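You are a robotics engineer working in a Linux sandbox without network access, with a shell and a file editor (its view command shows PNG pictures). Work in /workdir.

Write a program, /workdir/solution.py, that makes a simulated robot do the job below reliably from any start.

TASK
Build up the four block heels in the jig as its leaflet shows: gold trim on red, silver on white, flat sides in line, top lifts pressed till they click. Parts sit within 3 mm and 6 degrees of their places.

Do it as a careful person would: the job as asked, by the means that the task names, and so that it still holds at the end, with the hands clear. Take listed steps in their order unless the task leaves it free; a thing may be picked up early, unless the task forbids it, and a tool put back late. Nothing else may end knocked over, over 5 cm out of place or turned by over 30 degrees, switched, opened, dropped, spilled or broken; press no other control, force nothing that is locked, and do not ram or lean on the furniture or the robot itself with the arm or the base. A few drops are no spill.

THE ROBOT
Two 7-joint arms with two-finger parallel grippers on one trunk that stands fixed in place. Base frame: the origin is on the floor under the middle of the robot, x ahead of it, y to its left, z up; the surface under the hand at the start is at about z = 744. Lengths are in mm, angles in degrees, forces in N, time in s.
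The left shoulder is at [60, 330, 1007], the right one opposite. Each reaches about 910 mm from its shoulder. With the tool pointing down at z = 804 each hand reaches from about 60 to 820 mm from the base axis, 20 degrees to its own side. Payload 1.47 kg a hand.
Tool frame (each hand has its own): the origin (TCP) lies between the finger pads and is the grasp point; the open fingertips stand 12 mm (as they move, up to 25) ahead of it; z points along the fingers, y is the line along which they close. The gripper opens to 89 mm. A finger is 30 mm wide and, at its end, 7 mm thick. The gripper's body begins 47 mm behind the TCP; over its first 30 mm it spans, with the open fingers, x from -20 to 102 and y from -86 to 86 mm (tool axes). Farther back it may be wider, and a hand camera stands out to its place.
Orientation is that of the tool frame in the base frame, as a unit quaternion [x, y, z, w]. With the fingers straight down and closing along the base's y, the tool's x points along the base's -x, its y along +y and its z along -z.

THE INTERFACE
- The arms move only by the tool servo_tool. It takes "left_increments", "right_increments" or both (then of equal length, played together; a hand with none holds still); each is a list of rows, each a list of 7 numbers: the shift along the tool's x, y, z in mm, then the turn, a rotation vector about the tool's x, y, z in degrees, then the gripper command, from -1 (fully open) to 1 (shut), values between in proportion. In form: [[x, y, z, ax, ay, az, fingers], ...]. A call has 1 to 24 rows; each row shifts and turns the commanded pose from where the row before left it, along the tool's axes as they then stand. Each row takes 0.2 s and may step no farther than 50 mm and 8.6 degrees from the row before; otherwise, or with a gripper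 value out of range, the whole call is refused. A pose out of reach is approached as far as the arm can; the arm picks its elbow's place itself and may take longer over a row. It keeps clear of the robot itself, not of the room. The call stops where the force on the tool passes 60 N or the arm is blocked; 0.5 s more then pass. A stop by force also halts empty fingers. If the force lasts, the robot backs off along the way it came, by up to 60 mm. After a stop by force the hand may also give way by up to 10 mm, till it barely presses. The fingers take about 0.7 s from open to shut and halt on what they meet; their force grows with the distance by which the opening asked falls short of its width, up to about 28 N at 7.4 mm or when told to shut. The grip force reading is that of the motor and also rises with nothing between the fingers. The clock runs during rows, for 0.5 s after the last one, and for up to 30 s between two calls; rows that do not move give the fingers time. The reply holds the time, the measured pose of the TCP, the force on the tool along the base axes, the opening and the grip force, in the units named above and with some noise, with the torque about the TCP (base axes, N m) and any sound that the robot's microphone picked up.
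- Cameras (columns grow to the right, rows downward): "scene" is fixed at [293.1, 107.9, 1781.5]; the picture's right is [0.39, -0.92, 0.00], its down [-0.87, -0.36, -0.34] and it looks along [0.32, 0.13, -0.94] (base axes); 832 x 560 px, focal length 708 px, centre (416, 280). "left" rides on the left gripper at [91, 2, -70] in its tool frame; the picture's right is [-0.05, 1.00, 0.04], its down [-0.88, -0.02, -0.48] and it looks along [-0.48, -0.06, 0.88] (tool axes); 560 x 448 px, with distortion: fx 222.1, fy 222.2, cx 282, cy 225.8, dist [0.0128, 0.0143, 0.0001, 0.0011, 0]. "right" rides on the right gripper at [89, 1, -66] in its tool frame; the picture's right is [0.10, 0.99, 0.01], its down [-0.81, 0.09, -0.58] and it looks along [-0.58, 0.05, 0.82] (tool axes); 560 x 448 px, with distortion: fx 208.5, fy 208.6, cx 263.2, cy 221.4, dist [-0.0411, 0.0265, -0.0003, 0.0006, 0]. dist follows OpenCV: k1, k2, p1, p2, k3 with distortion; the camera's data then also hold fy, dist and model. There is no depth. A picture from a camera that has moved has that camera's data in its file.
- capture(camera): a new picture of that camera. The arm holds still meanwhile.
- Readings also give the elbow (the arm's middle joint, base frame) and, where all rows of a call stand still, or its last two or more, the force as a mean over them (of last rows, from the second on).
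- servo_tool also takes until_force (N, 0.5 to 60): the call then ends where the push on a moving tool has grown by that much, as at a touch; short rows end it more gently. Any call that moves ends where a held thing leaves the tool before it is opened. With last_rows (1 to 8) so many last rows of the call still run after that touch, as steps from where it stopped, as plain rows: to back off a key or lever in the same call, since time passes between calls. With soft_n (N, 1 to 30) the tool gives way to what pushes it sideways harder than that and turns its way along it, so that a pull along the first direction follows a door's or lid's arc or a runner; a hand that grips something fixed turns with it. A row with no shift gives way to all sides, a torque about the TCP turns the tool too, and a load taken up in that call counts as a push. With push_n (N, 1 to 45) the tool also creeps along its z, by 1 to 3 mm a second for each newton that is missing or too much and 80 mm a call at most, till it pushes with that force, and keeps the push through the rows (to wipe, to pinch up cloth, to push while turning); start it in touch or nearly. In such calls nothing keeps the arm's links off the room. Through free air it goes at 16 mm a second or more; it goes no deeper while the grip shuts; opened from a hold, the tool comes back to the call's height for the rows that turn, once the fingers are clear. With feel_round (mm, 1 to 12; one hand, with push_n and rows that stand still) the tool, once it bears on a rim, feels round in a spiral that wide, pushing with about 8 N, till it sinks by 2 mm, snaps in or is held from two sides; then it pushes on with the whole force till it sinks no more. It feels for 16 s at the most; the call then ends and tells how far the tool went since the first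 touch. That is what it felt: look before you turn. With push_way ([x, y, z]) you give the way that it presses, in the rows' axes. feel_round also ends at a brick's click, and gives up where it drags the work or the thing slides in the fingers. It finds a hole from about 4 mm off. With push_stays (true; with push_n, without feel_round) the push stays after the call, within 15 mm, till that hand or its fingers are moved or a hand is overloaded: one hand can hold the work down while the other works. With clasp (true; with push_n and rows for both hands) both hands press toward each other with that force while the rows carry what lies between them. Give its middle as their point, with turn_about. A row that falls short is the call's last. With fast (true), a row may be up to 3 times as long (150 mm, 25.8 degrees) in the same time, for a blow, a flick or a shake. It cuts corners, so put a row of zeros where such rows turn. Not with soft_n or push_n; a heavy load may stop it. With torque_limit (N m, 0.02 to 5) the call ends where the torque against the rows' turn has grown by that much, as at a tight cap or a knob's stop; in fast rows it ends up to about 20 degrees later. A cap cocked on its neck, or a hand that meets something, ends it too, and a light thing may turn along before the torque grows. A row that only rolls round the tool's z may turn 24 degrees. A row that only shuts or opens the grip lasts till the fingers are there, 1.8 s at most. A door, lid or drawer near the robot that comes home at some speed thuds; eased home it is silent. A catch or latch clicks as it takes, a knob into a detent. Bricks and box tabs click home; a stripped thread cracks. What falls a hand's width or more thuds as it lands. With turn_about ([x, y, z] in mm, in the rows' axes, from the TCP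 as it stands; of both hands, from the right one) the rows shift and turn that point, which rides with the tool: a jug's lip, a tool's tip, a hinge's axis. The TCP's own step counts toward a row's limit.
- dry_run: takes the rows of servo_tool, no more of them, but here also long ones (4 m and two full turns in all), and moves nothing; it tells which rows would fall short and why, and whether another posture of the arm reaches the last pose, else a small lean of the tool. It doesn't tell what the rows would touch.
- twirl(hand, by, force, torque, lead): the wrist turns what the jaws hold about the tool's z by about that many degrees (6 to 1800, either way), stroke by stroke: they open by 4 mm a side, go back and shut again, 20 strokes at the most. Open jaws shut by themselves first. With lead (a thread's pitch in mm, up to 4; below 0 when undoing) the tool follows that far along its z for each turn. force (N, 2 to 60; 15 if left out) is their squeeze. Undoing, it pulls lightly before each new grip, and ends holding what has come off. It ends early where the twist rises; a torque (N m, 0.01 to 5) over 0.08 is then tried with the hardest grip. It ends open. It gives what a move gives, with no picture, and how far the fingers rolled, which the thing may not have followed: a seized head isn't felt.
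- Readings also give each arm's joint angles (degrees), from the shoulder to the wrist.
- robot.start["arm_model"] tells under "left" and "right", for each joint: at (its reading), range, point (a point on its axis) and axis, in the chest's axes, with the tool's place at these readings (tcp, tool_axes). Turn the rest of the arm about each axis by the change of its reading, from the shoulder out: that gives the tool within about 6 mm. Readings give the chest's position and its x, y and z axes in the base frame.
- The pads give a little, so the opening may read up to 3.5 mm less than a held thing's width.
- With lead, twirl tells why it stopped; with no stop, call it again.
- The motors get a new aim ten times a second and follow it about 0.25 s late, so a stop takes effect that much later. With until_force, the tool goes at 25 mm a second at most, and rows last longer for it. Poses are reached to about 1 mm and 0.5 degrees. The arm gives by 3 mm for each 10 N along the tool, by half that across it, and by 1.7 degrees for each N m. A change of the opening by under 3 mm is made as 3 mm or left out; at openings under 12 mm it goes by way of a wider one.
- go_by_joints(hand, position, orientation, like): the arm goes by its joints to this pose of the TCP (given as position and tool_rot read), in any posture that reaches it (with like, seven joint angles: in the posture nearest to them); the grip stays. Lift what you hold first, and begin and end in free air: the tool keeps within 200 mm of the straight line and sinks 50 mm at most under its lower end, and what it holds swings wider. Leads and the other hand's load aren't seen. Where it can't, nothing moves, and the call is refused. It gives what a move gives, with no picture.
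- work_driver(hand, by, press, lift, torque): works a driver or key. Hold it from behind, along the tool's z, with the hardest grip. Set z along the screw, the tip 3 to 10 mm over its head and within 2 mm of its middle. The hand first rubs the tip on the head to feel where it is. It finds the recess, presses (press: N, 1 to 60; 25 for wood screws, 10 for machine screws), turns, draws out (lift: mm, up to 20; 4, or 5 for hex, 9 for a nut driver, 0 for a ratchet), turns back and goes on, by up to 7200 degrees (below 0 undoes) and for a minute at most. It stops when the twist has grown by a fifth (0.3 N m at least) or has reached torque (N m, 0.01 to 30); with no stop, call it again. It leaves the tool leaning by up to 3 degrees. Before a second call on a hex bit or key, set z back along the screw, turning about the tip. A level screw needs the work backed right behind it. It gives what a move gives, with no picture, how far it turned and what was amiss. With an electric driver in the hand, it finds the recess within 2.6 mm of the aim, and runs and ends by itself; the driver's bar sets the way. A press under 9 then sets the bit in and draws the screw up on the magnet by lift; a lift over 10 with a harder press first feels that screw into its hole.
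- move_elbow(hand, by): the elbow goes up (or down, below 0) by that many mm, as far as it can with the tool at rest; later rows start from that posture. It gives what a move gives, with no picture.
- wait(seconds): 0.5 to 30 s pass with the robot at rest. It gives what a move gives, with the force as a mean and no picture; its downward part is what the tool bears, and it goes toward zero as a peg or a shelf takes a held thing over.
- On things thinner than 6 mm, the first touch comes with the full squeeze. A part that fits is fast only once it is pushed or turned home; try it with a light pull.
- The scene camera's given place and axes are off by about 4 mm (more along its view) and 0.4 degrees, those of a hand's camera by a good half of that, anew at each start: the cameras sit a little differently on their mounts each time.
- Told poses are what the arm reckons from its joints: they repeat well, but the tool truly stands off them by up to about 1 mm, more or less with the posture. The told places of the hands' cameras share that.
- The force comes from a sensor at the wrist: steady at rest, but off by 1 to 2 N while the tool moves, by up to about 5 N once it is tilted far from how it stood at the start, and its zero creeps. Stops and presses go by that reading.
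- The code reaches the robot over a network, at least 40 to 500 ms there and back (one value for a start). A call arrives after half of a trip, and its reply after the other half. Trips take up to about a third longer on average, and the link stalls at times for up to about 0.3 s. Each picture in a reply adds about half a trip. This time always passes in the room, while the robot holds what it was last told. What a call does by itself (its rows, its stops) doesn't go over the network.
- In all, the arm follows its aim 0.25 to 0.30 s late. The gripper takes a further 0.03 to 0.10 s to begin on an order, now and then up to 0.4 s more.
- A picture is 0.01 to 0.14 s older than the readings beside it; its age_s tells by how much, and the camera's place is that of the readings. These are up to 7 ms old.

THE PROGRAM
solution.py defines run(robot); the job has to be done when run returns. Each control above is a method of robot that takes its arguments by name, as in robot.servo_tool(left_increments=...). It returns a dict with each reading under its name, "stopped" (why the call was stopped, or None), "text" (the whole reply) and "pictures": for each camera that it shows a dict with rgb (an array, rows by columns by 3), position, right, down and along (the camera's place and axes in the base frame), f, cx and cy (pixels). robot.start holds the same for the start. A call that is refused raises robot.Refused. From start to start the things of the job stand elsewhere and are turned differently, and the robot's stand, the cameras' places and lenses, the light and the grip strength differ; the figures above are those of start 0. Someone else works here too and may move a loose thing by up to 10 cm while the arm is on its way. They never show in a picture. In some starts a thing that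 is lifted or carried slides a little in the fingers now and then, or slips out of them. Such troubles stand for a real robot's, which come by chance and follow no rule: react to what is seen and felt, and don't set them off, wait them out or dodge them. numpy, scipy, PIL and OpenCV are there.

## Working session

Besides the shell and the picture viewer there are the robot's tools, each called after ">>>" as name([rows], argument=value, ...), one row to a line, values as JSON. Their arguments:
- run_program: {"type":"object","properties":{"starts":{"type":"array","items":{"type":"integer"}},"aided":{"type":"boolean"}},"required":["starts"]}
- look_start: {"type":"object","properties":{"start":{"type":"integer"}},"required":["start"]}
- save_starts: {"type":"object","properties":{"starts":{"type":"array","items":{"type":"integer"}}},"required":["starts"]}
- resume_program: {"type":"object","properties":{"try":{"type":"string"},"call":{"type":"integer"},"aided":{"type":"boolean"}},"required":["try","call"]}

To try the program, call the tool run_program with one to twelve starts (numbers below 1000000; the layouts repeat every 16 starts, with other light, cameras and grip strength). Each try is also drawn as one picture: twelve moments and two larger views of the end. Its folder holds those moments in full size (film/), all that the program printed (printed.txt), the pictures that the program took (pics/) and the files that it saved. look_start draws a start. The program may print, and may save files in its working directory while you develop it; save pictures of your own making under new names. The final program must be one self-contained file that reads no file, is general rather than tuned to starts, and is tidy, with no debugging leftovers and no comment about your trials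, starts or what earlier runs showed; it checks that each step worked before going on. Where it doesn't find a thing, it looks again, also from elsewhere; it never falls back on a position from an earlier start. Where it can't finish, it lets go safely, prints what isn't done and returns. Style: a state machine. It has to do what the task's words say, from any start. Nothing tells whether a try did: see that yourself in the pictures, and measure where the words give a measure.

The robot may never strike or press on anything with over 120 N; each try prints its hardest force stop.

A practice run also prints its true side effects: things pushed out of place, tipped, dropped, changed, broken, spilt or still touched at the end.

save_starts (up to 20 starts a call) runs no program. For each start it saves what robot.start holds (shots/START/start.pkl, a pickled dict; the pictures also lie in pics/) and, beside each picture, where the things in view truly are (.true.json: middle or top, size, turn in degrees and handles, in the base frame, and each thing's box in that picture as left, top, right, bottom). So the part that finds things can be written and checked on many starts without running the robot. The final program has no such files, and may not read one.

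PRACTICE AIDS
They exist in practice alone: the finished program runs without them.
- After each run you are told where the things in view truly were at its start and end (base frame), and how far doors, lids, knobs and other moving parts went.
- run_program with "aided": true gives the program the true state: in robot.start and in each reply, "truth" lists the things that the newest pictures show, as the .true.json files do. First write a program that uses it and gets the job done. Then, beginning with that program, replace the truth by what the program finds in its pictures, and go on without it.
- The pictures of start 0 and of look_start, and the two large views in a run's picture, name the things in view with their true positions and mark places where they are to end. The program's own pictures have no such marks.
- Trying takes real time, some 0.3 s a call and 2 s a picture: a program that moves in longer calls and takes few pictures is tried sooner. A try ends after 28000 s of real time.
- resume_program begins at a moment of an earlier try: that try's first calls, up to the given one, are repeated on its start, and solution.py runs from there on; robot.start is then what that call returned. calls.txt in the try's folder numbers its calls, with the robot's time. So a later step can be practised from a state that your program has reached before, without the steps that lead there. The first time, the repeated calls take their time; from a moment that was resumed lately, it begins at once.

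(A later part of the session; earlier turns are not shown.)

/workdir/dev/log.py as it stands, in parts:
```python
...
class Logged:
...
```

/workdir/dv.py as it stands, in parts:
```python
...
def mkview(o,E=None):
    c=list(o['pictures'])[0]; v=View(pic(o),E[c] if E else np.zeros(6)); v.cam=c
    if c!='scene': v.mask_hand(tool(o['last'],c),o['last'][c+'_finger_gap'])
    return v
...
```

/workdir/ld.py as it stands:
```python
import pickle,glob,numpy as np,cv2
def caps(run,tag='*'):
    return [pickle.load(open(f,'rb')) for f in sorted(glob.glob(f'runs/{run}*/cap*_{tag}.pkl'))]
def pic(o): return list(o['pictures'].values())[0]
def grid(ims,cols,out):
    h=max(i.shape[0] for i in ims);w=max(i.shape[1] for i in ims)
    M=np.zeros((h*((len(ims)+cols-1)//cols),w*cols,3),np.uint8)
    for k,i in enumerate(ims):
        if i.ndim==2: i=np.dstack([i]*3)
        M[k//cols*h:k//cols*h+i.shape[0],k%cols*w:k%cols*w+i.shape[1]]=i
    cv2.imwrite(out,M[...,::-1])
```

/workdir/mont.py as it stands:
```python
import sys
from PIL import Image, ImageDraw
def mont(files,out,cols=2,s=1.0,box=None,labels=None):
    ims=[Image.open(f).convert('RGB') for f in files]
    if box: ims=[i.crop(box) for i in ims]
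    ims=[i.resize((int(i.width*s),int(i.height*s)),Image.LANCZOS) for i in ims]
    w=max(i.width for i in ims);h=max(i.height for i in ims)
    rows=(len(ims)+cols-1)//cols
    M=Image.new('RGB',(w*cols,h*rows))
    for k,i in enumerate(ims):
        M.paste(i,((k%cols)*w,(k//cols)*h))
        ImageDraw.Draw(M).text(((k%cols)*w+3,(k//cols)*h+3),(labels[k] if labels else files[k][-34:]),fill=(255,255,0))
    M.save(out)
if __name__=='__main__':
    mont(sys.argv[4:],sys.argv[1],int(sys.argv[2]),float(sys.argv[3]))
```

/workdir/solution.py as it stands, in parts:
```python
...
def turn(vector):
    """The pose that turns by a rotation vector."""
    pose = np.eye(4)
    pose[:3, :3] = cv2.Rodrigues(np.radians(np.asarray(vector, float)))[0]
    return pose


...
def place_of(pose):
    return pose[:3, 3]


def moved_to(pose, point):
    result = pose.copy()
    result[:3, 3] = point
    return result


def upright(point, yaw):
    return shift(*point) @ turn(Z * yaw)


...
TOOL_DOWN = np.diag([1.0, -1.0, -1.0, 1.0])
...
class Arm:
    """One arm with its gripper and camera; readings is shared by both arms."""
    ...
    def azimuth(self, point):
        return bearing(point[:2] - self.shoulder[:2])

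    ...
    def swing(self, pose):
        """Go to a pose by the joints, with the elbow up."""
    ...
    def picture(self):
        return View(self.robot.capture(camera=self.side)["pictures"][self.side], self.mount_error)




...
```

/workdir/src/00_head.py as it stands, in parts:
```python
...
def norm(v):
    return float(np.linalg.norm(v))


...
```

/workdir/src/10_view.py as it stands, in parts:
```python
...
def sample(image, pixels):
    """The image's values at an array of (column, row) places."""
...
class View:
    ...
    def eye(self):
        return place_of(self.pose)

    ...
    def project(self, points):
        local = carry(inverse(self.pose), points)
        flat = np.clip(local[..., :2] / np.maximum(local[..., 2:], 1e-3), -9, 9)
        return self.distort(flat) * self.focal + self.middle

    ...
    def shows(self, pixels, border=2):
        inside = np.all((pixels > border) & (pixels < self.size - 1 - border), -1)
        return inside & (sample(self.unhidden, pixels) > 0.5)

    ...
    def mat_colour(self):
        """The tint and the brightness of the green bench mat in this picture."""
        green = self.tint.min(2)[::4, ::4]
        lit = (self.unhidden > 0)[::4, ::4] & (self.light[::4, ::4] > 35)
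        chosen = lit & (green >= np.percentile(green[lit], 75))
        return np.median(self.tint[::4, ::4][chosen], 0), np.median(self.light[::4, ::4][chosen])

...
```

View /workdir/start0/pics/000_scene.png

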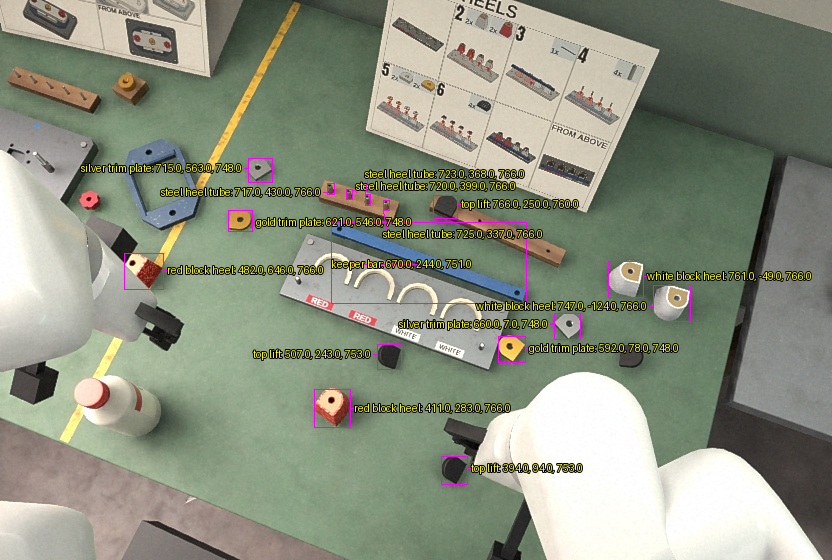

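```bash
cd /workdir && ls shots/0 shots/0/* runs/006_start0 | head -50; cat shots/0/pics/*scene.true.json | head -60; python3 mont.py v/allscene.png 4 0.5 $(for i in $(seq 0 15); do ls shots/$i/pics/*scene.png; done)
```

```text
shots/0/start.pkl

runs/006_start0:
calls.txt
cap001_scene_.pkl
cap002_left_sv.pkl
cap003_left_sv.pkl
cap004_left_sv.pkl
cap005_left_sv.pkl
cap006_left_sv.pkl
cap007_left_sv.pkl
cap008_left_sv.pkl
cap009_right_hand.pkl
cap010_right_hand.pkl
cap011_right_hand.pkl
cap012_left_fing.pkl
cap013_right_hand.pkl
cap014_left_fing.pkl
cap015_right_hand.pkl
cap016_left_fing.pkl
cap017_right_hand.pkl
cap018_left_fing.pkl
cap019_right_hand.pkl
cap020_left_fing.pkl
cap021_right_hand.pkl
film
film.png
pics
printed.txt
solution.py

shots/0:
pics
start.pkl

shots/0/pics:
000_left.json
000_left.png
000_left.true.json
000_right.json
000_right.png
000_right.true.json
000_scene.json
000_scene.png
000_scene.true.json
{"time_s": 0.0, "things": [{"name": "keeper bar", "centre": [670.0, 244.0, 751.0], "size": [319.0, 17.0, 13.0], "yaw": 92.0, "tilt": 0, "foot_top_z": [744.0, 757.0], "box": [331, 222, 526, 303]}, {"name": "red block heel", "centre": [482.0, 646.0, 766.0], "size": [45.0, 46.0, 44.0], "yaw": -3.0, "tilt": 0, "foot_top_z": [744.0, 788.0], "box": [124, 253, 163, 289]}, {"name": "steel heel tube", "centre": [717.0, 430.0, 766.0], "size": [8.0, 7.0, 35.0], "yaw": 80.0, "tilt": 0, "foot_top_z": [749.0, 784.0], "box": [327, 183, 334, 194]}, {"name": "gold trim plate", "centre": [592.0, 78.0, 748.0], "size": [33.0, 33.0, 8.0], "yaw": -15.0, "tilt": 0, "foot_top_z": [744.0, 752.0], "box": [498, 336, 525, 362]}, {"name": "red block heel", "centre": [411.0, 283.0, 766.0], "size": [45.0, 46.0, 44.0], "yaw": -102.0, "tilt": 0, "foot_top_z": [744.0, 788.0], "box": [314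, 389, 350, 427]}, {"name": "steel heel tube", "centre": [720.0, 399.0, 766.0], "size": [8.0, 7.0, 35.0], "yaw": 63.0, "tilt": 0, "foot_top_z": [749.0, 784.0], "box": [346, 189, 352, 199]}, {"name": "gold trim plate", "centre": [621.0, 546.0, 748.0], "size": [33.0, 33.0, 8.0], "yaw": -161.0, "tilt": 0, "foot_top_z": [744.0, 752.0], "box": [228, 210, 252, 231]}, {"name": "white block heel", "centre": [747.0, -124.0, 766.0], "size": [45.0, 46.0, 44.0], "yaw": 95.0, "tilt": 0, "foot_top_z": [744.0, 788.0], "box": [653, 285, 690, 321]}, {"name": "steel heel tube", "centre": [723.0, 368.0, 766.0], "size": [8.0, 7.0, 35.0], "yaw": 82.0, "tilt": 0, "foot_top_z": [749.0, 784.0], "box": [365, 194, 370, 205]}, {"name": "silver trim plate", "centre": [715.0, 563.0, 748.0], "size": [33.0, 33.0, 8.0], "yaw": -31.0, "tilt": 0, "foot_top_z": [744.0, 752.0], "box": [248, 158, 272, 182]}, {"name": "white block heel", "centre": [761.0, -49.0, 766.0], "size": [45.0, 46.0, 44.0], "yaw": 6.0, "tilt": 0, "foot_top_z": [744.0, 788.0], "box": [608, 261, 643, 297]}, {"name": "steel heel tube", "centre": [725.0, 337.0, 766.0], "size": [8.0, 7.0, 35.0], "yaw": -107.0, "tilt": 0, "foot_top_z": [749.0, 784.0], "box": [383, 200, 389, 210]}, {"name": "silver trim plate", "centre": [660.0, 7.0, 748.0], "size": [33.0, 33.0, 8.0], "yaw": -119.0, "tilt": 0, "foot_top_z": [744.0, 752.0], "box": [554, 313, 580, 339]}, {"name": "top lift", "centre": [766.0, 250.0, 760.0], "size": [33.0, 33.0, 19.0], "yaw": -93.0, "tilt": 0, "foot_top_z": [750.0, 770.0], "box": [433, 195, 457, 218]}, {"name": "top lift", "centre": [507.0, 243.0, 753.0], "size": [33.0, 33.0, 19.0], "yaw": 8.0, "tilt": 36, "foot_top_z": [735.0, 770.0], "box": [377, 344, 401, 369]}, {"name": "top lift", "centre": [394.0, 94.0, 753.0], "size": [33.0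, 33.0, 19.0], "yaw": -7.0, "tilt": 36, "foot_top_z": [735.0, 770.0], "box": [441, 456, 467, 484]}]}
```

View /workdir/v/allscene.png

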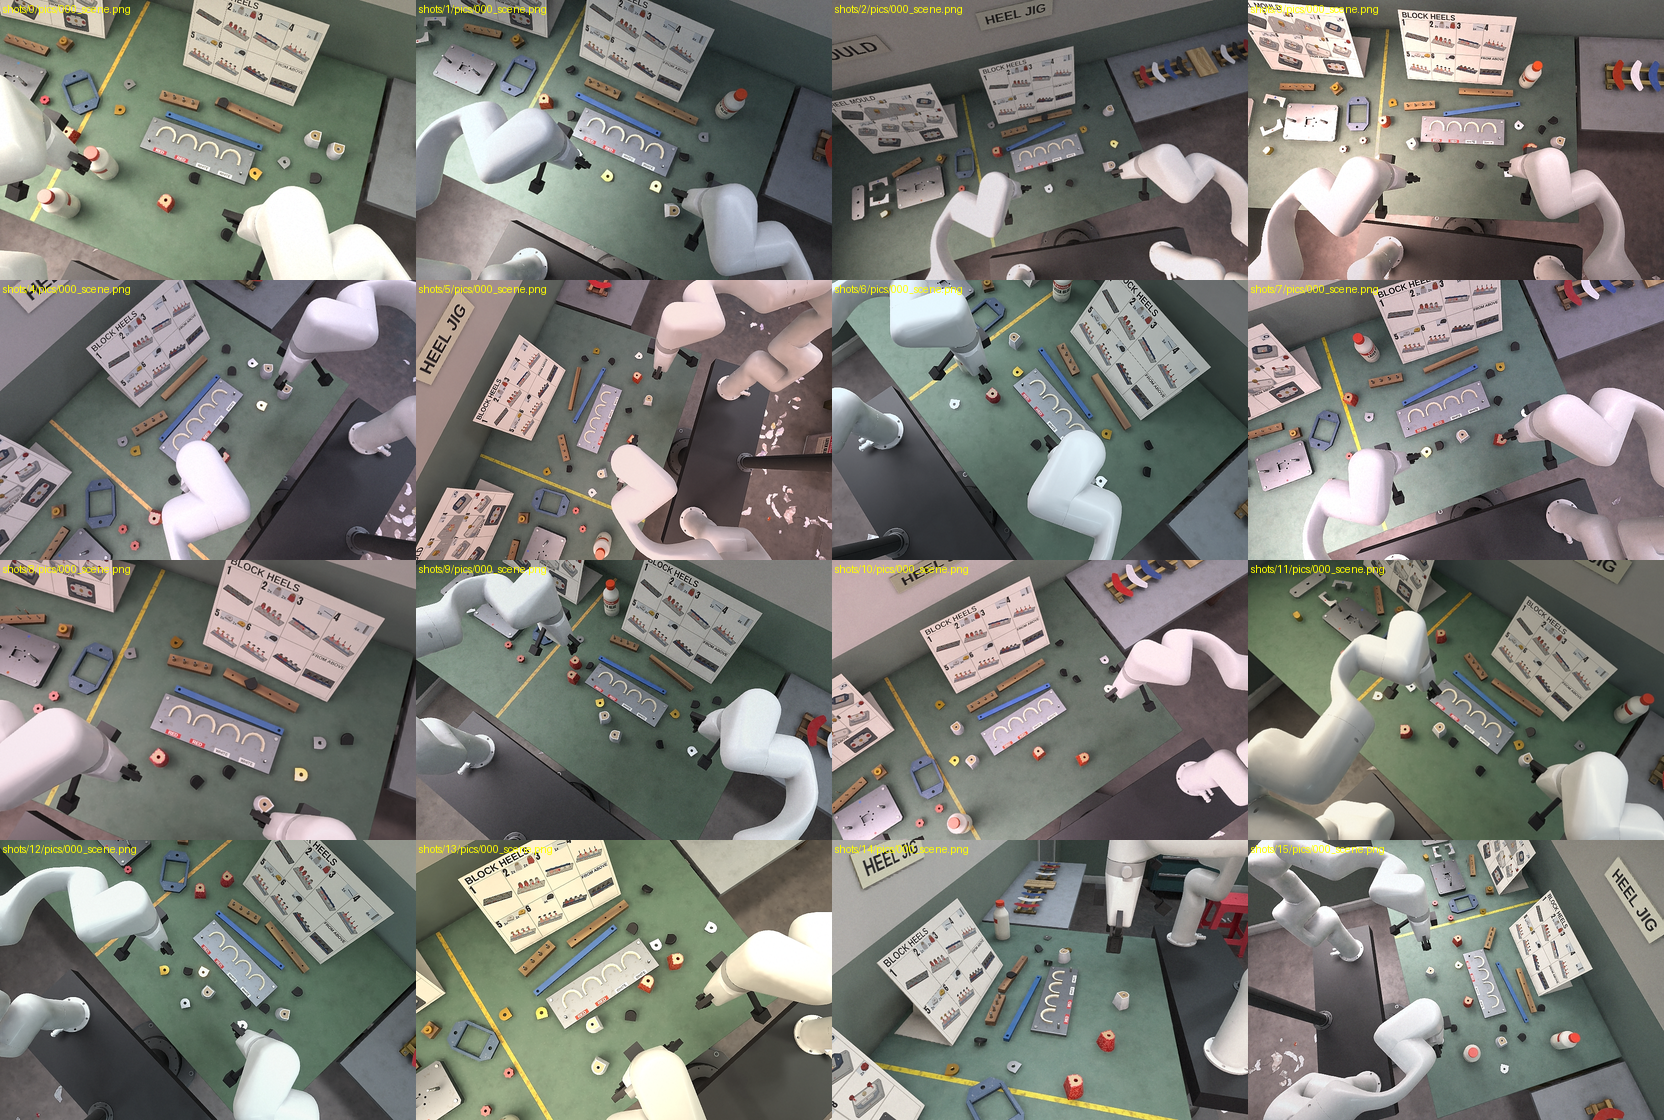

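```bash
cd /workdir && cat > dev/exp3.py <<'EOF'
def run(robot):
    robot=Logged(robot); rd=dict(robot.start); L=Arm(robot,'left',rd); R=Arm(robot,'right',rd)
    def park(a):
        s=np.sign(a.shoulder[1]); a.swing(upright((150,680*s,1080),75*s)@TOOL_DOWN)
    def look(a,x,y):
        P=upright((0,0,0),a.azimuth(np.array([x,y])))@turn(-Y*24)@TOOL_DOWN
        c=place_of(P@a.camera); P=moved_to(P,[x-c[0],y-c[1],744+275]); a.swing(P); robot.tag='sv'; a.picture()
    park(R)
    for x,y in ((450,160),(740,160),(740,400),(450,400),(740,640),(450,640)): look(L,x,y)
    park(L); robot.tag='scene'; robot.capture(camera='scene')
    for x,y in ((450,-320),(450,-80),(740,-80),(740,-320)): look(R,x,y)
    park(R)
EOF
cat src/*.py dev/log.py dev/exp3.py > solution.py
```

```text
(no output)
```

>>> run_program(starts=[0,1,2,3,4,5,6,7], aided=true)

```text
start 0: the program ran to its end; ended at 33 s after 24 calls; force stops 0; side effects: none; picture: runs/011_start0/film.png
truly, at the start (base frame, mm): keeper bar middle [670.0, 244.0, 751.0], turned 92.0 degrees; red block heel middle [482.0, 646.0, 766.0], turned -3.0 degrees; steel heel tube middle [717.0, 430.0, 766.0], turned 80.0 degrees; gold trim plate middle [592.0, 78.0, 748.0], turned -15.0 degrees; red block heel middle [411.0, 283.0, 766.0], turned -102.0 degrees; steel heel tube middle [720.0, 399.0, 766.0], turned 63.0 degrees; gold trim plate middle [621.0, 546.0, 748.0], turned -161.0 degrees; white block heel middle [747.0, -124.0, 766.0], turned 95.0 degrees; steel heel tube middle [723.0, 368.0, 766.0], turned 82.0 degrees; silver trim plate middle [715.0, 563.0, 748.0], turned -31.0 degrees; white block heel middle [761.0, -49.0, 766.0], turned 6.0 degrees; steel heel tube middle [725.0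, 337.0, 766.0], turned -107.0 degrees; silver trim plate middle [660.0, 7.0, 748.0], turned -119.0 degrees; top lift middle [766.0, 250.0, 760.0], turned -93.0 degrees; top lift middle [507.0, 243.0, 753.0], turned 8.0 degrees; top lift middle [394.0, 94.0, 753.0], turned -7.0 degrees
truly, at the end (base frame, mm): keeper bar middle [670.0, 244.0, 751.0], turned 92.0 degrees; red block heel middle [482.0, 646.0, 766.0], turned -3.0 degrees; steel heel tube middle [717.0, 430.0, 766.0], turned 80.0 degrees; gold trim plate middle [592.0, 78.0, 748.0], turned -15.0 degrees; red block heel middle [411.0, 283.0, 766.0], turned -102.0 degrees; steel heel tube middle [720.0, 399.0, 766.0], turned 63.0 degrees; gold trim plate middle [621.0, 546.0, 748.0], turned -161.0 degrees; white block heel middle [747.0, -124.0, 766.0], turned 95.0 degrees; steel heel tube middle [723.0, 368.0, 766.0], turned 82.0 degrees; silver trim plate middle [715.0, 563.0, 748.0], turned -31.0 degrees; white block heel middle [761.0, -49.0, 766.0], turned 6.0 degrees; steel heel tube middle [725.0, 337.0, 766.0], turned -107.0 degrees; silver trim plate middle [660.0, 7.0, 748.0], turned -119.0 degrees; top lift middle [766.0, 250.0, 760.0], turned -93.0 degrees; top lift middle [507.0, 243.0, 753.0], turned 8.0 degrees; top lift middle [394.0, 94.0, 753.0], turned -7.0 degrees

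start 1: the program ran to its end; ended at 35 s after 24 calls; force stops 0; side effects: none; picture: runs/011_start1/film.png
truly, at the start (base frame, mm): keeper bar middle [661.0, 298.0, 753.0], turned -91.0 degrees; red block heel middle [545.0, -122.0, 770.0], turned -97.0 degrees; steel heel tube middle [727.0, 441.0, 770.0], turned 177.0 degrees; gold trim plate middle [443.0, 229.0, 751.0], turned 165.0 degrees; red block heel middle [589.0, 554.0, 770.0], turned -60.0 degrees; steel heel tube middle [727.0, 407.0, 770.0], turned -52.0 degrees; gold trim plate middle [486.0, 63.0, 751.0], turned -88.0 degrees; white block heel middle [435.0, -21.0, 770.0], turned -154.0 degrees; steel heel tube middle [727.0, 374.0, 770.0], turned 131.0 degrees; silver trim plate middle [718.0, -18.0, 751.0], turned 23.0 degrees; white block heel middle [426.0, 512.0, 770.0], turned -16.0 degrees; steel heel tube middle [727.0, 340.0, 770.0], turned 115.0 degrees; silver trim plate middle [465.0, 367.0, 751.0], turned -27.0 degrees; top lift middle [739.0, 530.0, 755.0], turned 146.0 degrees; top lift middle [585.0, 443.0, 755.0], turned -149.0 degrees; top lift middle [616.0, 15.0, 755.0], turned 103.0 degrees
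truly, at the end (base frame, mm): keeper bar middle [661.0, 298.0, 753.0], turned -91.0 degrees; red block heel middle [545.0, -122.0, 770.0], turned -97.0 degrees; steel heel tube middle [727.0, 441.0, 770.0], turned 177.0 degrees; gold trim plate middle [443.0, 229.0, 751.0], turned 165.0 degrees; red block heel middle [589.0, 554.0, 770.0], turned -60.0 degrees; steel heel tube middle [727.0, 407.0, 770.0], turned -52.0 degrees; gold trim plate middle [486.0, 63.0, 751.0], turned -88.0 degrees; white block heel middle [435.0, -21.0, 770.0], turned -154.0 degrees; steel heel tube middle [727.0, 374.0, 770.0], turned 131.0 degrees; silver trim plate middle [718.0, -18.0, 751.0], turned 23.0 degrees; white block heel middle [426.0, 512.0, 770.0], turned -16.0 degrees; steel heel tube middle [727.0, 340.0, 770.0], turned 115.0 degrees; silver trim plate middle [465.0, 367.0, 751.0], turned -27.0 degrees; top lift middle [739.0, 530.0, 755.0], turned 146.0 degrees; top lift middle [585.0, 443.0, 755.0], turned -149.0 degrees; top lift middle [616.0, 15.0, 755.0], turned 103.0 degrees

start 2: the program ran to its end; ended at 37 s after 24 calls; force stops 0; side effects: none; picture: runs/011_start2/film.png
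truly, at the start (base frame, mm): keeper bar middle [718.0, 169.0, 738.0], turned -72.0 degrees; red block heel middle [492.0, 416.0, 755.0], turned -85.0 degrees; steel heel tube middle [751.0, 334.0, 755.0], turned 37.0 degrees; gold trim plate middle [618.0, -236.0, 735.0], turned -41.0 degrees; red block heel middle [658.0, 385.0, 755.0], turned 4.0 degrees; steel heel tube middle [756.0, 301.0, 755.0], turned 18.0 degrees; gold trim plate middle [721.0, -92.0, 735.0], turned -162.0 degrees; white block heel middle [804.0, -247.0, 755.0], turned 10.0 degrees; steel heel tube middle [761.0, 267.0, 755.0], turned -114.0 degrees; silver trim plate middle [815.0, 405.0, 735.0], turned 112.0 degrees; white block heel middle [502.0, -181.0, 755.0], turned -176.0 degrees; steel heel tube middle [766.0, 233.0, 755.0], turned -122.0 degrees; silver trim plate middle [433.0, 144.0, 735.0], turned 110.0 degrees; top lift middle [535.0, 126.0, 740.0], turned -1.0 degrees; top lift middle [816.0, 109.0, 748.0], turned -103.0 degrees; top lift middle [450.0, 35.0, 740.0], turned -116.0 degrees
truly, at the end (base frame, mm): keeper bar middle [718.0, 169.0, 738.0], turned -72.0 degrees; red block heel middle [492.0, 416.0, 755.0], turned -85.0 degrees; steel heel tube middle [751.0, 334.0, 755.0], turned 37.0 degrees; gold trim plate middle [618.0, -236.0, 735.0], turned -41.0 degrees; red block heel middle [658.0, 385.0, 755.0], turned 4.0 degrees; steel heel tube middle [756.0, 301.0, 755.0], turned 18.0 degrees; gold trim plate middle [721.0, -92.0, 735.0], turned -162.0 degrees; white block heel middle [804.0, -247.0, 755.0], turned 10.0 degrees; steel heel tube middle [761.0, 267.0, 755.0], turned -114.0 degrees; silver trim plate middle [815.0, 405.0, 735.0], turned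 112.0 degrees; white block heel middle [502.0, -181.0, 755.0], turned -176.0 degrees; steel heel tube middle [766.0, 233.0, 755.0], turned -122.0 degrees; silver trim plate middle [433.0, 144.0, 735.0], turned 110.0 degrees; top lift middle [535.0, 126.0, 740.0], turned -1.0 degrees; top lift middle [816.0, 109.0, 748.0], turned -103.0 degrees; top lift middle [450.0, 35.0, 740.0], turned -116.0 degrees

start 3: the program ran to its end; ended at 39 s after 24 calls; force stops 0; side effects: none; picture: runs/011_start3/film.png
truly, at the start (base frame, mm): keeper bar middle [702.0, 8.0, 750.0], turned -76.0 degrees; red block heel middle [550.0, -211.0, 767.0], turned -24.0 degrees; steel heel tube middle [677.0, 330.0, 767.0], turned 57.0 degrees; gold trim plate middle [689.0, 405.0, 748.0], turned -68.0 degrees; red block heel middle [597.0, 424.0, 767.0], turned 107.0 degrees; steel heel tube middle [683.0, 297.0, 767.0], turned -44.0 degrees; gold trim plate middle [436.0, 420.0, 748.0], turned -145.0 degrees; white block heel middle [513.0, 288.0, 767.0], turned 127.0 degrees; steel heel tube middle [689.0, 265.0, 767.0], turned 118.0 degrees; silver trim plate middle [438.0, -131.0, 748.0], turned -82.0 degrees; white block heel middle [591.0, -328.0, 767.0], turned -13.0 degrees; steel heel tube middle [695.0, 232.0, 767.0], turned 3.0 degrees; silver trim plate middle [645.0, -159.0, 748.0], turned 54.0 degrees; top lift middle [452.0, -4.0, 752.0], turned 67.0 degrees; top lift middle [680.0, -311.0, 752.0], turned 136.0 degrees; top lift middle [509.0, 178.0, 752.0], turned 117.0 degrees
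truly, at the end (base frame, mm): keeper bar middle [702.0, 8.0, 750.0], turned -76.0 degrees; red block heel middle [550.0, -211.0, 767.0], turned -24.0 degrees; steel heel tube middle [677.0, 330.0, 767.0], turned 57.0 degrees; gold trim plate middle [689.0, 405.0, 748.0], turned -68.0 degrees; red block heel middle [597.0, 424.0, 767.0], turned 107.0 degrees; steel heel tube middle [683.0, 297.0, 767.0], turned -44.0 degrees; gold trim plate middle [436.0, 420.0, 748.0], turned -145.0 degrees; white block heel middle [513.0, 288.0, 767.0], turned 127.0 degrees; steel heel tube middle [689.0, 265.0, 767.0], turned 118.0 degrees; silver trim plate middle [438.0, -131.0, 748.0], turned -82.0 degrees; white block heel middle [591.0, -328.0, 767.0], turned -13.0 degrees; steel heel tube middle [695.0, 232.0, 767.0], turned 3.0 degrees; silver trim plate middle [645.0, -159.0, 748.0], turned 54.0 degrees; top lift middle [452.0, -4.0, 752.0], turned 67.0 degrees; top lift middle [680.0, -311.0, 752.0], turned 136.0 degrees; top lift middle [509.0, 178.0, 752.0], turned 117.0 degrees

start 4: the program ran to its end; ended at 36 s after 24 calls; force stops 0; side effects: none; picture: runs/011_start4/film.png
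truly, at the start (base frame, mm): keeper bar middle [655.0, -2.0, 745.0], turned -90.0 degrees; red block heel middle [433.0, 77.0, 762.0], turned -90.0 degrees; steel heel tube middle [745.0, 198.0, 763.0], turned -7.0 degrees; gold trim plate middle [700.0, 263.0, 742.0], turned -35.0 degrees; red block heel middle [478.0, 386.0, 762.0], turned 28.0 degrees; steel heel tube middle [735.0, 165.0, 763.0], turned -167.0 degrees; gold trim plate middle [443.0, -186.0, 742.0], turned -78.0 degrees; white block heel middle [405.0, -286.0, 762.0], turned 4.0 degrees; steel heel tube middle [724.0, 132.0, 763.0], turned -91.0 degrees; silver trim plate middle [583.0, -313.0, 742.0], turned -13.0 degrees; white block heel middle [512.0, -314.0, 762.0], turned 37.0 degrees; steel heel tube middle [713.0, 100.0, 763.0], turned 62.0 degrees; silver trim plate middle [761.0, 267.0, 742.0], turned 61.0 degrees; top lift middle [500.0, -25.0, 747.0], turned 179.0 degrees; top lift middle [517.0, 256.0, 747.0], turned -12.0 degrees; top lift middle [628.0, -233.0, 747.0], turned -141.0 degrees
truly, at the end (base frame, mm): keeper bar middle [655.0, -2.0, 745.0], turned -90.0 degrees; red block heel middle [433.0, 77.0, 762.0], turned -90.0 degrees; steel heel tube middle [745.0, 198.0, 763.0], turned -7.0 degrees; gold trim plate middle [700.0, 263.0, 742.0], turned -35.0 degrees; red block heel middle [478.0, 386.0, 762.0], turned 28.0 degrees; steel heel tube middle [735.0, 165.0, 763.0], turned -167.0 degrees; gold trim plate middle [443.0, -186.0, 742.0], turned -78.0 degrees; white block heel middle [405.0, -286.0, 762.0], turned 4.0 degrees; steel heel tube middle [724.0, 132.0, 763.0], turned -91.0 degrees; silver trim plate middle [583.0, -313.0, 742.0], turned -13.0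 degrees; white block heel middle [512.0, -314.0, 762.0], turned 37.0 degrees; steel heel tube middle [713.0, 100.0, 763.0], turned 62.0 degrees; silver trim plate middle [761.0, 267.0, 742.0], turned 61.0 degrees; top lift middle [500.0, -25.0, 747.0], turned 179.0 degrees; top lift middle [517.0, 256.0, 747.0], turned -12.0 degrees; top lift middle [628.0, -233.0, 747.0], turned -141.0 degrees

start 5: the program ran to its end; ended at 33 s after 24 calls; force stops 0; side effects: none; picture: runs/011_start5/film.png
truly, at the start (base frame, mm): keeper bar middle [707.0, -72.0, 743.0], turned -98.0 degrees; red block heel middle [514.0, -232.0, 759.0], turned -106.0 degrees; steel heel tube middle [704.0, 249.0, 759.0], turned 160.0 degrees; gold trim plate middle [756.0, -306.0, 741.0], turned -172.0 degrees; red block heel middle [434.0, 73.0, 759.0], turned 72.0 degrees; steel heel tube middle [722.0, 224.0, 759.0], turned -146.0 degrees; gold trim plate middle [768.0, 342.0, 741.0], turned -42.0 degrees; white block heel middle [521.0, 266.0, 759.0], turned -57.0 degrees; steel heel tube middle [739.0, 199.0, 759.0], turned 168.0 degrees; silver trim plate middle [535.0, 360.0, 741.0], turned -121.0 degrees; white block heel middle [423.0, -139.0, 759.0], turned -172.0 degrees; steel heel tube middle [757.0, 174.0, 759.0], turned -108.0 degrees; silver trim plate middle [539.0, -348.0, 741.0], turned 64.0 degrees; top lift middle [667.0, 293.0, 745.0], turned 107.0 degrees; top lift middle [496.0, -56.0, 745.0], turned 27.0 degrees; top lift middle [659.0, -279.0, 745.0], turned 150.0 degrees
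truly, at the end (base frame, mm): keeper bar middle [707.0, -72.0, 743.0], turned -98.0 degrees; red block heel middle [514.0, -232.0, 759.0], turned -106.0 degrees; steel heel tube middle [704.0, 249.0, 759.0], turned 160.0 degrees; gold trim plate middle [756.0, -306.0, 741.0], turned -172.0 degrees; red block heel middle [434.0, 73.0, 759.0], turned 72.0 degrees; steel heel tube middle [722.0, 224.0, 759.0], turned -146.0 degrees; gold trim plate middle [768.0, 342.0, 741.0], turned -42.0 degrees; white block heel middle [521.0, 266.0, 759.0], turned -57.0 degrees; steel heel tube middle [739.0, 199.0, 759.0], turned 168.0 degrees; silver trim plate middle [535.0, 360.0, 741.0], turned -121.0 degrees; white block heel middle [423.0, -139.0, 759.0], turned -172.0 degrees; steel heel tube middle [757.0, 174.0, 759.0], turned -108.0 degrees; silver trim plate middle [539.0, -348.0, 741.0], turned 64.0 degrees; top lift middle [667.0, 293.0, 745.0], turned 107.0 degrees; top lift middle [496.0, -56.0, 745.0], turned 27.0 degrees; top lift middle [659.0, -279.0, 745.0], turned 150.0 degrees

start 6: the program ran to its end; ended at 35 s after 24 calls; force stops 0; side effects: none; picture: runs/011_start6/film.png
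truly, at the start (base frame, mm): keeper bar middle [661.0, 94.0, 740.0], turned -94.0 degrees; red block heel middle [428.0, 204.0, 755.0], turned -167.0 degrees; steel heel tube middle [734.0, 200.0, 756.0], turned 133.0 degrees; gold trim plate middle [550.0, 229.0, 737.0], turned 99.0 degrees; red block heel middle [503.0, -319.0, 755.0], turned -41.0 degrees; steel heel tube middle [728.0, 170.0, 756.0], turned -19.0 degrees; gold trim plate middle [655.0, -141.0, 737.0], turned 35.0 degrees; white block heel middle [461.0, -166.0, 755.0], turned -103.0 degrees; steel heel tube middle [721.0, 139.0, 756.0], turned -35.0 degrees; silver trim plate middle [536.0, -251.0, 737.0], turned 13.0 degrees; white block heel middle [615.0, 332.0, 755.0], turned 14.0 degrees; steel heel tube middle [715.0, 109.0, 756.0], turned -131.0 degrees; silver trim plate middle [302.0, 268.0, 737.0], turned 134.0 degrees; top lift middle [737.0, -257.0, 742.0], turned 75.0 degrees; top lift middle [543.0, -163.0, 742.0], turned -32.0 degrees; top lift middle [446.0, -23.0, 742.0], turned -82.0 degrees
truly, at the end (base frame, mm): keeper bar middle [661.0, 94.0, 740.0], turned -94.0 degrees; red block heel middle [428.0, 204.0, 755.0], turned -167.0 degrees; steel heel tube middle [734.0, 200.0, 756.0], turned 133.0 degrees; gold trim plate middle [550.0, 229.0, 737.0], turned 99.0 degrees; red block heel middle [503.0, -319.0, 755.0], turned -41.0 degrees; steel heel tube middle [728.0, 170.0, 756.0], turned -19.0 degrees; gold trim plate middle [655.0, -141.0, 737.0], turned 35.0 degrees; white block heel middle [461.0, -166.0, 755.0], turned -103.0 degrees; steel heel tube middle [721.0, 139.0, 756.0], turned -35.0 degrees; silver trim plate middle [536.0, -251.0, 737.0], turned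 13.0 degrees; white block heel middle [615.0, 332.0, 755.0], turned 14.0 degrees; steel heel tube middle [715.0, 109.0, 756.0], turned -131.0 degrees; silver trim plate middle [302.0, 268.0, 737.0], turned 134.0 degrees; top lift middle [737.0, -257.0, 742.0], turned 75.0 degrees; top lift middle [543.0, -163.0, 742.0], turned -32.0 degrees; top lift middle [446.0, -23.0, 742.0], turned -82.0 degrees

start 7: the program ran to its end; ended at 38 s after 24 calls; force stops 0; side effects: none; picture: runs/011_start7/film.png
truly, at the start (base frame, mm): keeper bar middle [694.0, -36.0, 740.0], turned -80.0 degrees; red block heel middle [406.0, -197.0, 757.0], turned 150.0 degrees; steel heel tube middle [782.0, 219.0, 757.0], turned -127.0 degrees; gold trim plate middle [451.0, 95.0, 737.0], turned -153.0 degrees; red block heel middle [746.0, 323.0, 757.0], turned -129.0 degrees; steel heel tube middle [779.0, 186.0, 757.0], turned -25.0 degrees; gold trim plate middle [691.0, -295.0, 737.0], turned 82.0 degrees; white block heel middle [470.0, -59.0, 757.0], turned -72.0 degrees; steel heel tube middle [776.0, 153.0, 757.0], turned 21.0 degrees; silver trim plate middle [480.0, -329.0, 737.0], turned -7.0 degrees; white block heel middle [446.0, 265.0, 757.0], turned 130.0 degrees; steel heel tube middle [773.0, 119.0, 757.0], turned 3.0 degrees; silver trim plate middle [653.0, 277.0, 737.0], turned 68.0 degrees; top lift middle [564.0, -236.0, 742.0], turned -45.0 degrees; top lift middle [459.0, 35.0, 742.0], turned -180.0 degrees; top lift middle [680.0, -244.0, 742.0], turned -82.0 degrees
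truly, at the end (base frame, mm): keeper bar middle [694.0, -36.0, 740.0], turned -80.0 degrees; red block heel middle [406.0, -197.0, 757.0], turned 150.0 degrees; steel heel tube middle [782.0, 219.0, 757.0], turned -127.0 degrees; gold trim plate middle [451.0, 95.0, 737.0], turned -153.0 degrees; red block heel middle [746.0, 323.0, 757.0], turned -129.0 degrees; steel heel tube middle [779.0, 186.0, 757.0], turned -25.0 degrees; gold trim plate middle [691.0, -295.0, 737.0], turned 82.0 degrees; white block heel middle [470.0, -59.0, 757.0], turned -72.0 degrees; steel heel tube middle [776.0, 153.0, 757.0], turned 21.0 degrees; silver trim plate middle [480.0, -329.0, 737.0], turned -7.0 degrees; white block heel middle [446.0, 265.0, 757.0], turned 130.0 degrees; steel heel tube middle [773.0, 119.0, 757.0], turned 3.0 degrees; silver trim plate middle [653.0, 277.0, 737.0], turned 68.0 degrees; top lift middle [564.0, -236.0, 742.0], turned -45.0 degrees; top lift middle [459.0, 35.0, 742.0], turned -180.0 degrees; top lift middle [680.0, -244.0, 742.0], turned -82.0 degrees
```

```bash
cd /workdir && cat > t.py <<'EOF'
from dv import *
ims=[]
for s in (3,6):
    for o in caps(f'011_start{s}','sv'): ims.append(cv2.resize(pic(o)['rgb'],None,fx=.6,fy=.6,interpolation=cv2.INTER_AREA))
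grid(ims,5,'v/a.png')
EOF
python3 t.py; cat runs/011_start3/log.txt | head -30
```

```text
1 3.9 go_by r   p [149.2, -679.8, 1080.6] F [-0.3, -0.1, 0.0] gap 88.9 0.0 
2 7.7 go_by l   p [399.1, 180.3, 1018.4] F [-0.5, 0.0, 0.0] gap 88.9 0.0 
3 capture left sv
4 10.3 go_by l   p [687.2, 171.5, 1018.8] F [-0.4, -0.1, 0.2] gap 88.9 0.2 
5 capture left sv
6 12.9 go_by l   p [686.1, 391.5, 1019.2] F [0.0, 0.3, -0.1] gap 88.9 0.1 
7 capture left sv
8 16.3 go_by l   p [396.7, 388.7, 1019.1] F [-0.3, 0.3, -0.1] gap 88.9 0.0 
9 capture left sv
10 19.2 go_by l   p [690.8, 616.1, 1018.4] F [-0.3, 0.0, 0.0] gap 88.9 0.0 
11 capture left sv
12 22.6 go_by l   p [408.6, 604.8, 1018.8] F [-0.3, 0.1, 0.0] gap 88.9 0.2 
13 capture left sv
14 24.8 go_by l   p [149.8, 680.1, 1080.6] F [0.0, 0.0, 0.0] gap 88.9 0.1 
15 capture scene scene
16 27.6 go_by r   p [393.2, -324.4, 1018.2] F [-0.1, 0.1, -0.3] gap 88.9 0.1 
17 capture right sv
18 30.4 go_by r   p [404.6, -113.5, 1018.8] F [-0.3, 0.0, -0.3] gap 88.9 0.0 
19 capture right sv
20 33.1 go_by r   p [687.9, -103.4, 1018.6] F [-0.8, 0.3, -0.7] gap 88.9 0.1 
21 capture right sv
22 35.6 go_by r   p [684.0, -323.5, 1018.9] F [-0.1, 0.2, -0.3] gap 88.9 0.1 
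23 capture right sv
24 38.5 go_by r   p [149.0, -678.6, 1080.0] F [0.2, -0.5, -0.4] gap 88.9 0.0 
```

View /workdir/v/a.png

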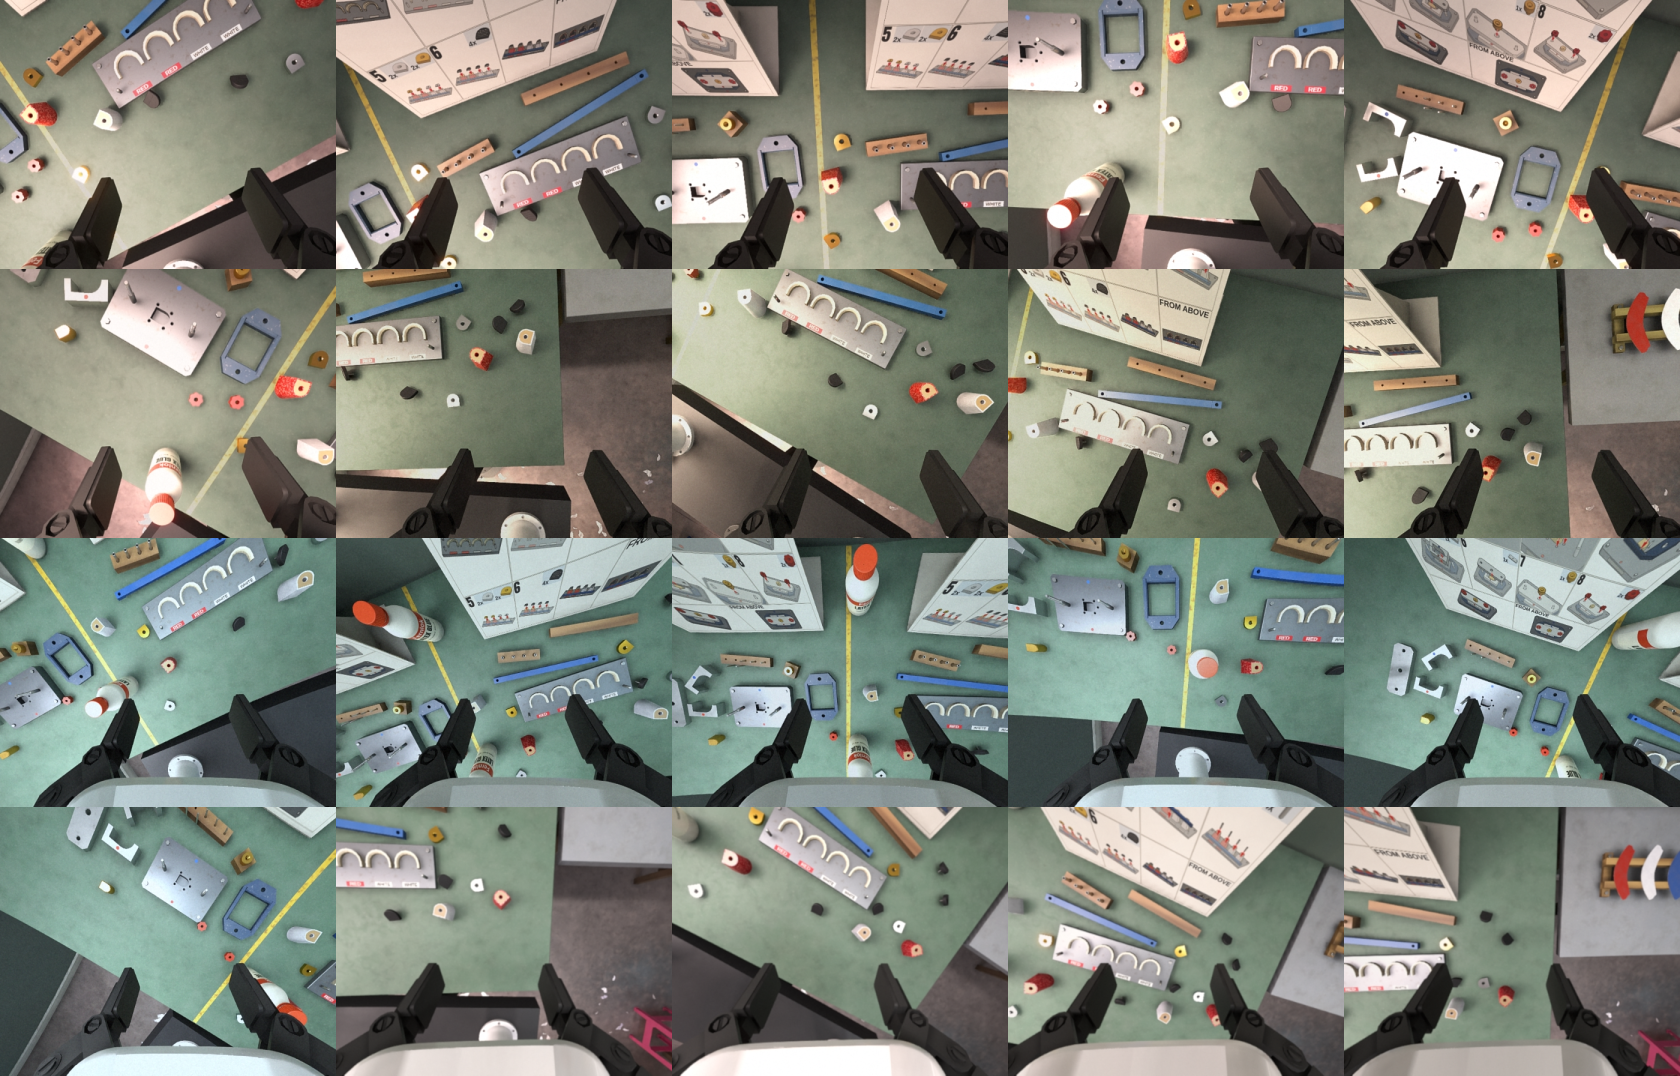

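```bash
cd /workdir && cat > t.py <<'EOF'
from dv import *
import warnings; warnings.simplefilter('ignore')
ims=[]
xs=np.arange(930,230,-2.);ys=np.arange(860,-560,-2.)
for s in (1,3,4,6):
    V=[mkview(o) for o in caps(f'011_start{s}','sv')]
    tr=pickle.load(open(f'runs/011_start{s}/start.pkl','rb'))['truth']; T=tr[0]['foot_top_z'][0]
    P=np.stack([*np.meshgrid(xs,ys,indexing='ij'),np.full((len(xs),len(ys)),T+11)],-1)
    t0=time.time(); A=[]
    for v in V:
        px=v.project(P); wb=np.exp([v.neutral[0],0,v.neutral[1]])/v.mat_colour[1]*100
        a=sample(v.rgb,px)*wb; a[~v.shows(px)]=np.nan
        a[np.linalg.norm(P[...,:2]-v.eye[:2],axis=-1)>400]=np.nan
        A.append(a)
    print(time.time()-t0,[ (v.mat_colour[0].round(2).tolist(),int(v.mat_colour[1])) for v in V][::3])
    ims.append(np.nan_to_num(np.nanmedian(A,0)).clip(0,255).astype(np.uint8))
grid(ims,2,'v/a.png')
EOF
python3 t.py
```

```text
0.43584704399108887 [([0.07000000029802322, 0.0], 129), ([0.12999999523162842, 0.05000000074505806], 128), ([0.10999999940395355, 0.07000000029802322], 121), ([0.12999999523162842, 0.029999999329447746], 109)]
0.42083740234375 [([0.15000000596046448, -0.009999999776482582], 113), ([0.1599999964237213, 0.03999999910593033], 124), ([0.17000000178813934, 0.05999999865889549], 108), ([0.15000000596046448, 0.03999999910593033], 98)]
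0.3882298469543457 [([0.15000000596046448, 0.11999999731779099], 140), ([0.17000000178813934, 0.10999999940395355], 140), ([0.10999999940395355, 0.11999999731779099], 136), ([0.10999999940395355, 0.10000000149011612], 122)]
0.39611244201660156 [([0.1599999964237213, 0.07000000029802322], 124), ([0.18000000715255737, 0.07999999821186066], 119), ([0.15000000596046448, 0.09000000357627869], 138), ([0.1599999964237213, 0.07000000029802322], 119)]
```

View /workdir/v/a.png

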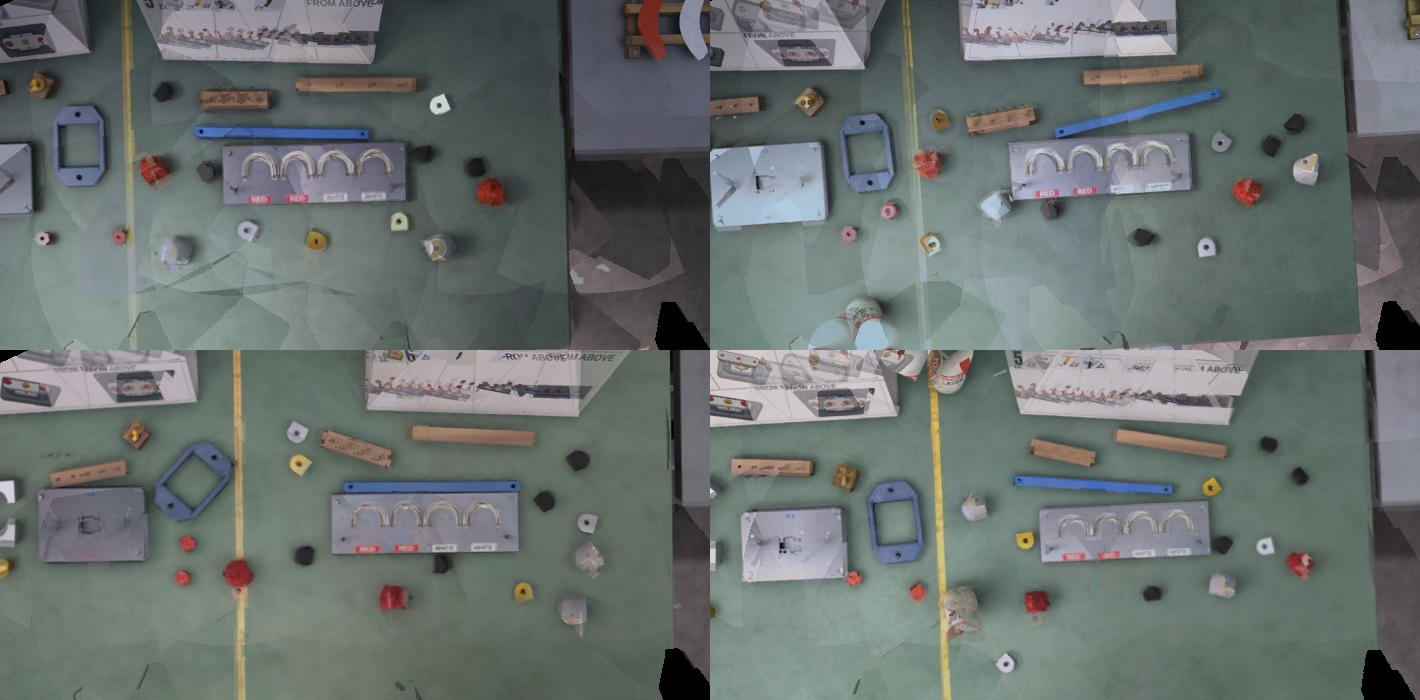

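```bash
cd /workdir && cat > t.py <<'EOF'
from dv import *
import warnings; warnings.simplefilter('ignore')
ims=[]
xs=np.arange(990,200,-4.);ys=np.arange(900,-600,-4.)
for s in range(8):
    V=[mkview(o) for o in caps(f'011_start{s}','sv')]
    tr=pickle.load(open(f'runs/011_start{s}/start.pkl','rb'))['truth']; T=tr[0]['foot_top_z'][0]
    P=np.stack([*np.meshgrid(xs,ys,indexing='ij'),np.full((len(xs),len(ys)),T)],-1)
    H=np.full(P.shape[:2],260.); t0=time.time()
    for h in (0,4,8,12,16,20,25,30,36,42,50,60,75,90,110,130,150,175,200,230):
        todo=H>259; p=P[todo]+Z*h; free=np.zeros(len(p))
        for v in V:
            px=v.project(p); free+=(sample(v.mat,px)>0.9)&v.shows(px)
        H[todo]=np.where(free>=1,h,260)
    print(time.time()-t0)
    ims.append(cv2.applyColorMap((np.sqrt(H/260)*255).astype(np.uint8),cv2.COLORMAP_TURBO)[...,::-1])
grid([cv2.resize(i,None,fx=1.4,fy=1.4,interpolation=0) for i in ims],3,'v/a.png')
EOF
python3 t.py
```

```text
0.5322141647338867
0.5110571384429932
0.48685240745544434
0.5153200626373291
0.4590296745300293
0.40862035751342773
0.4479706287384033
0.455366849899292
```

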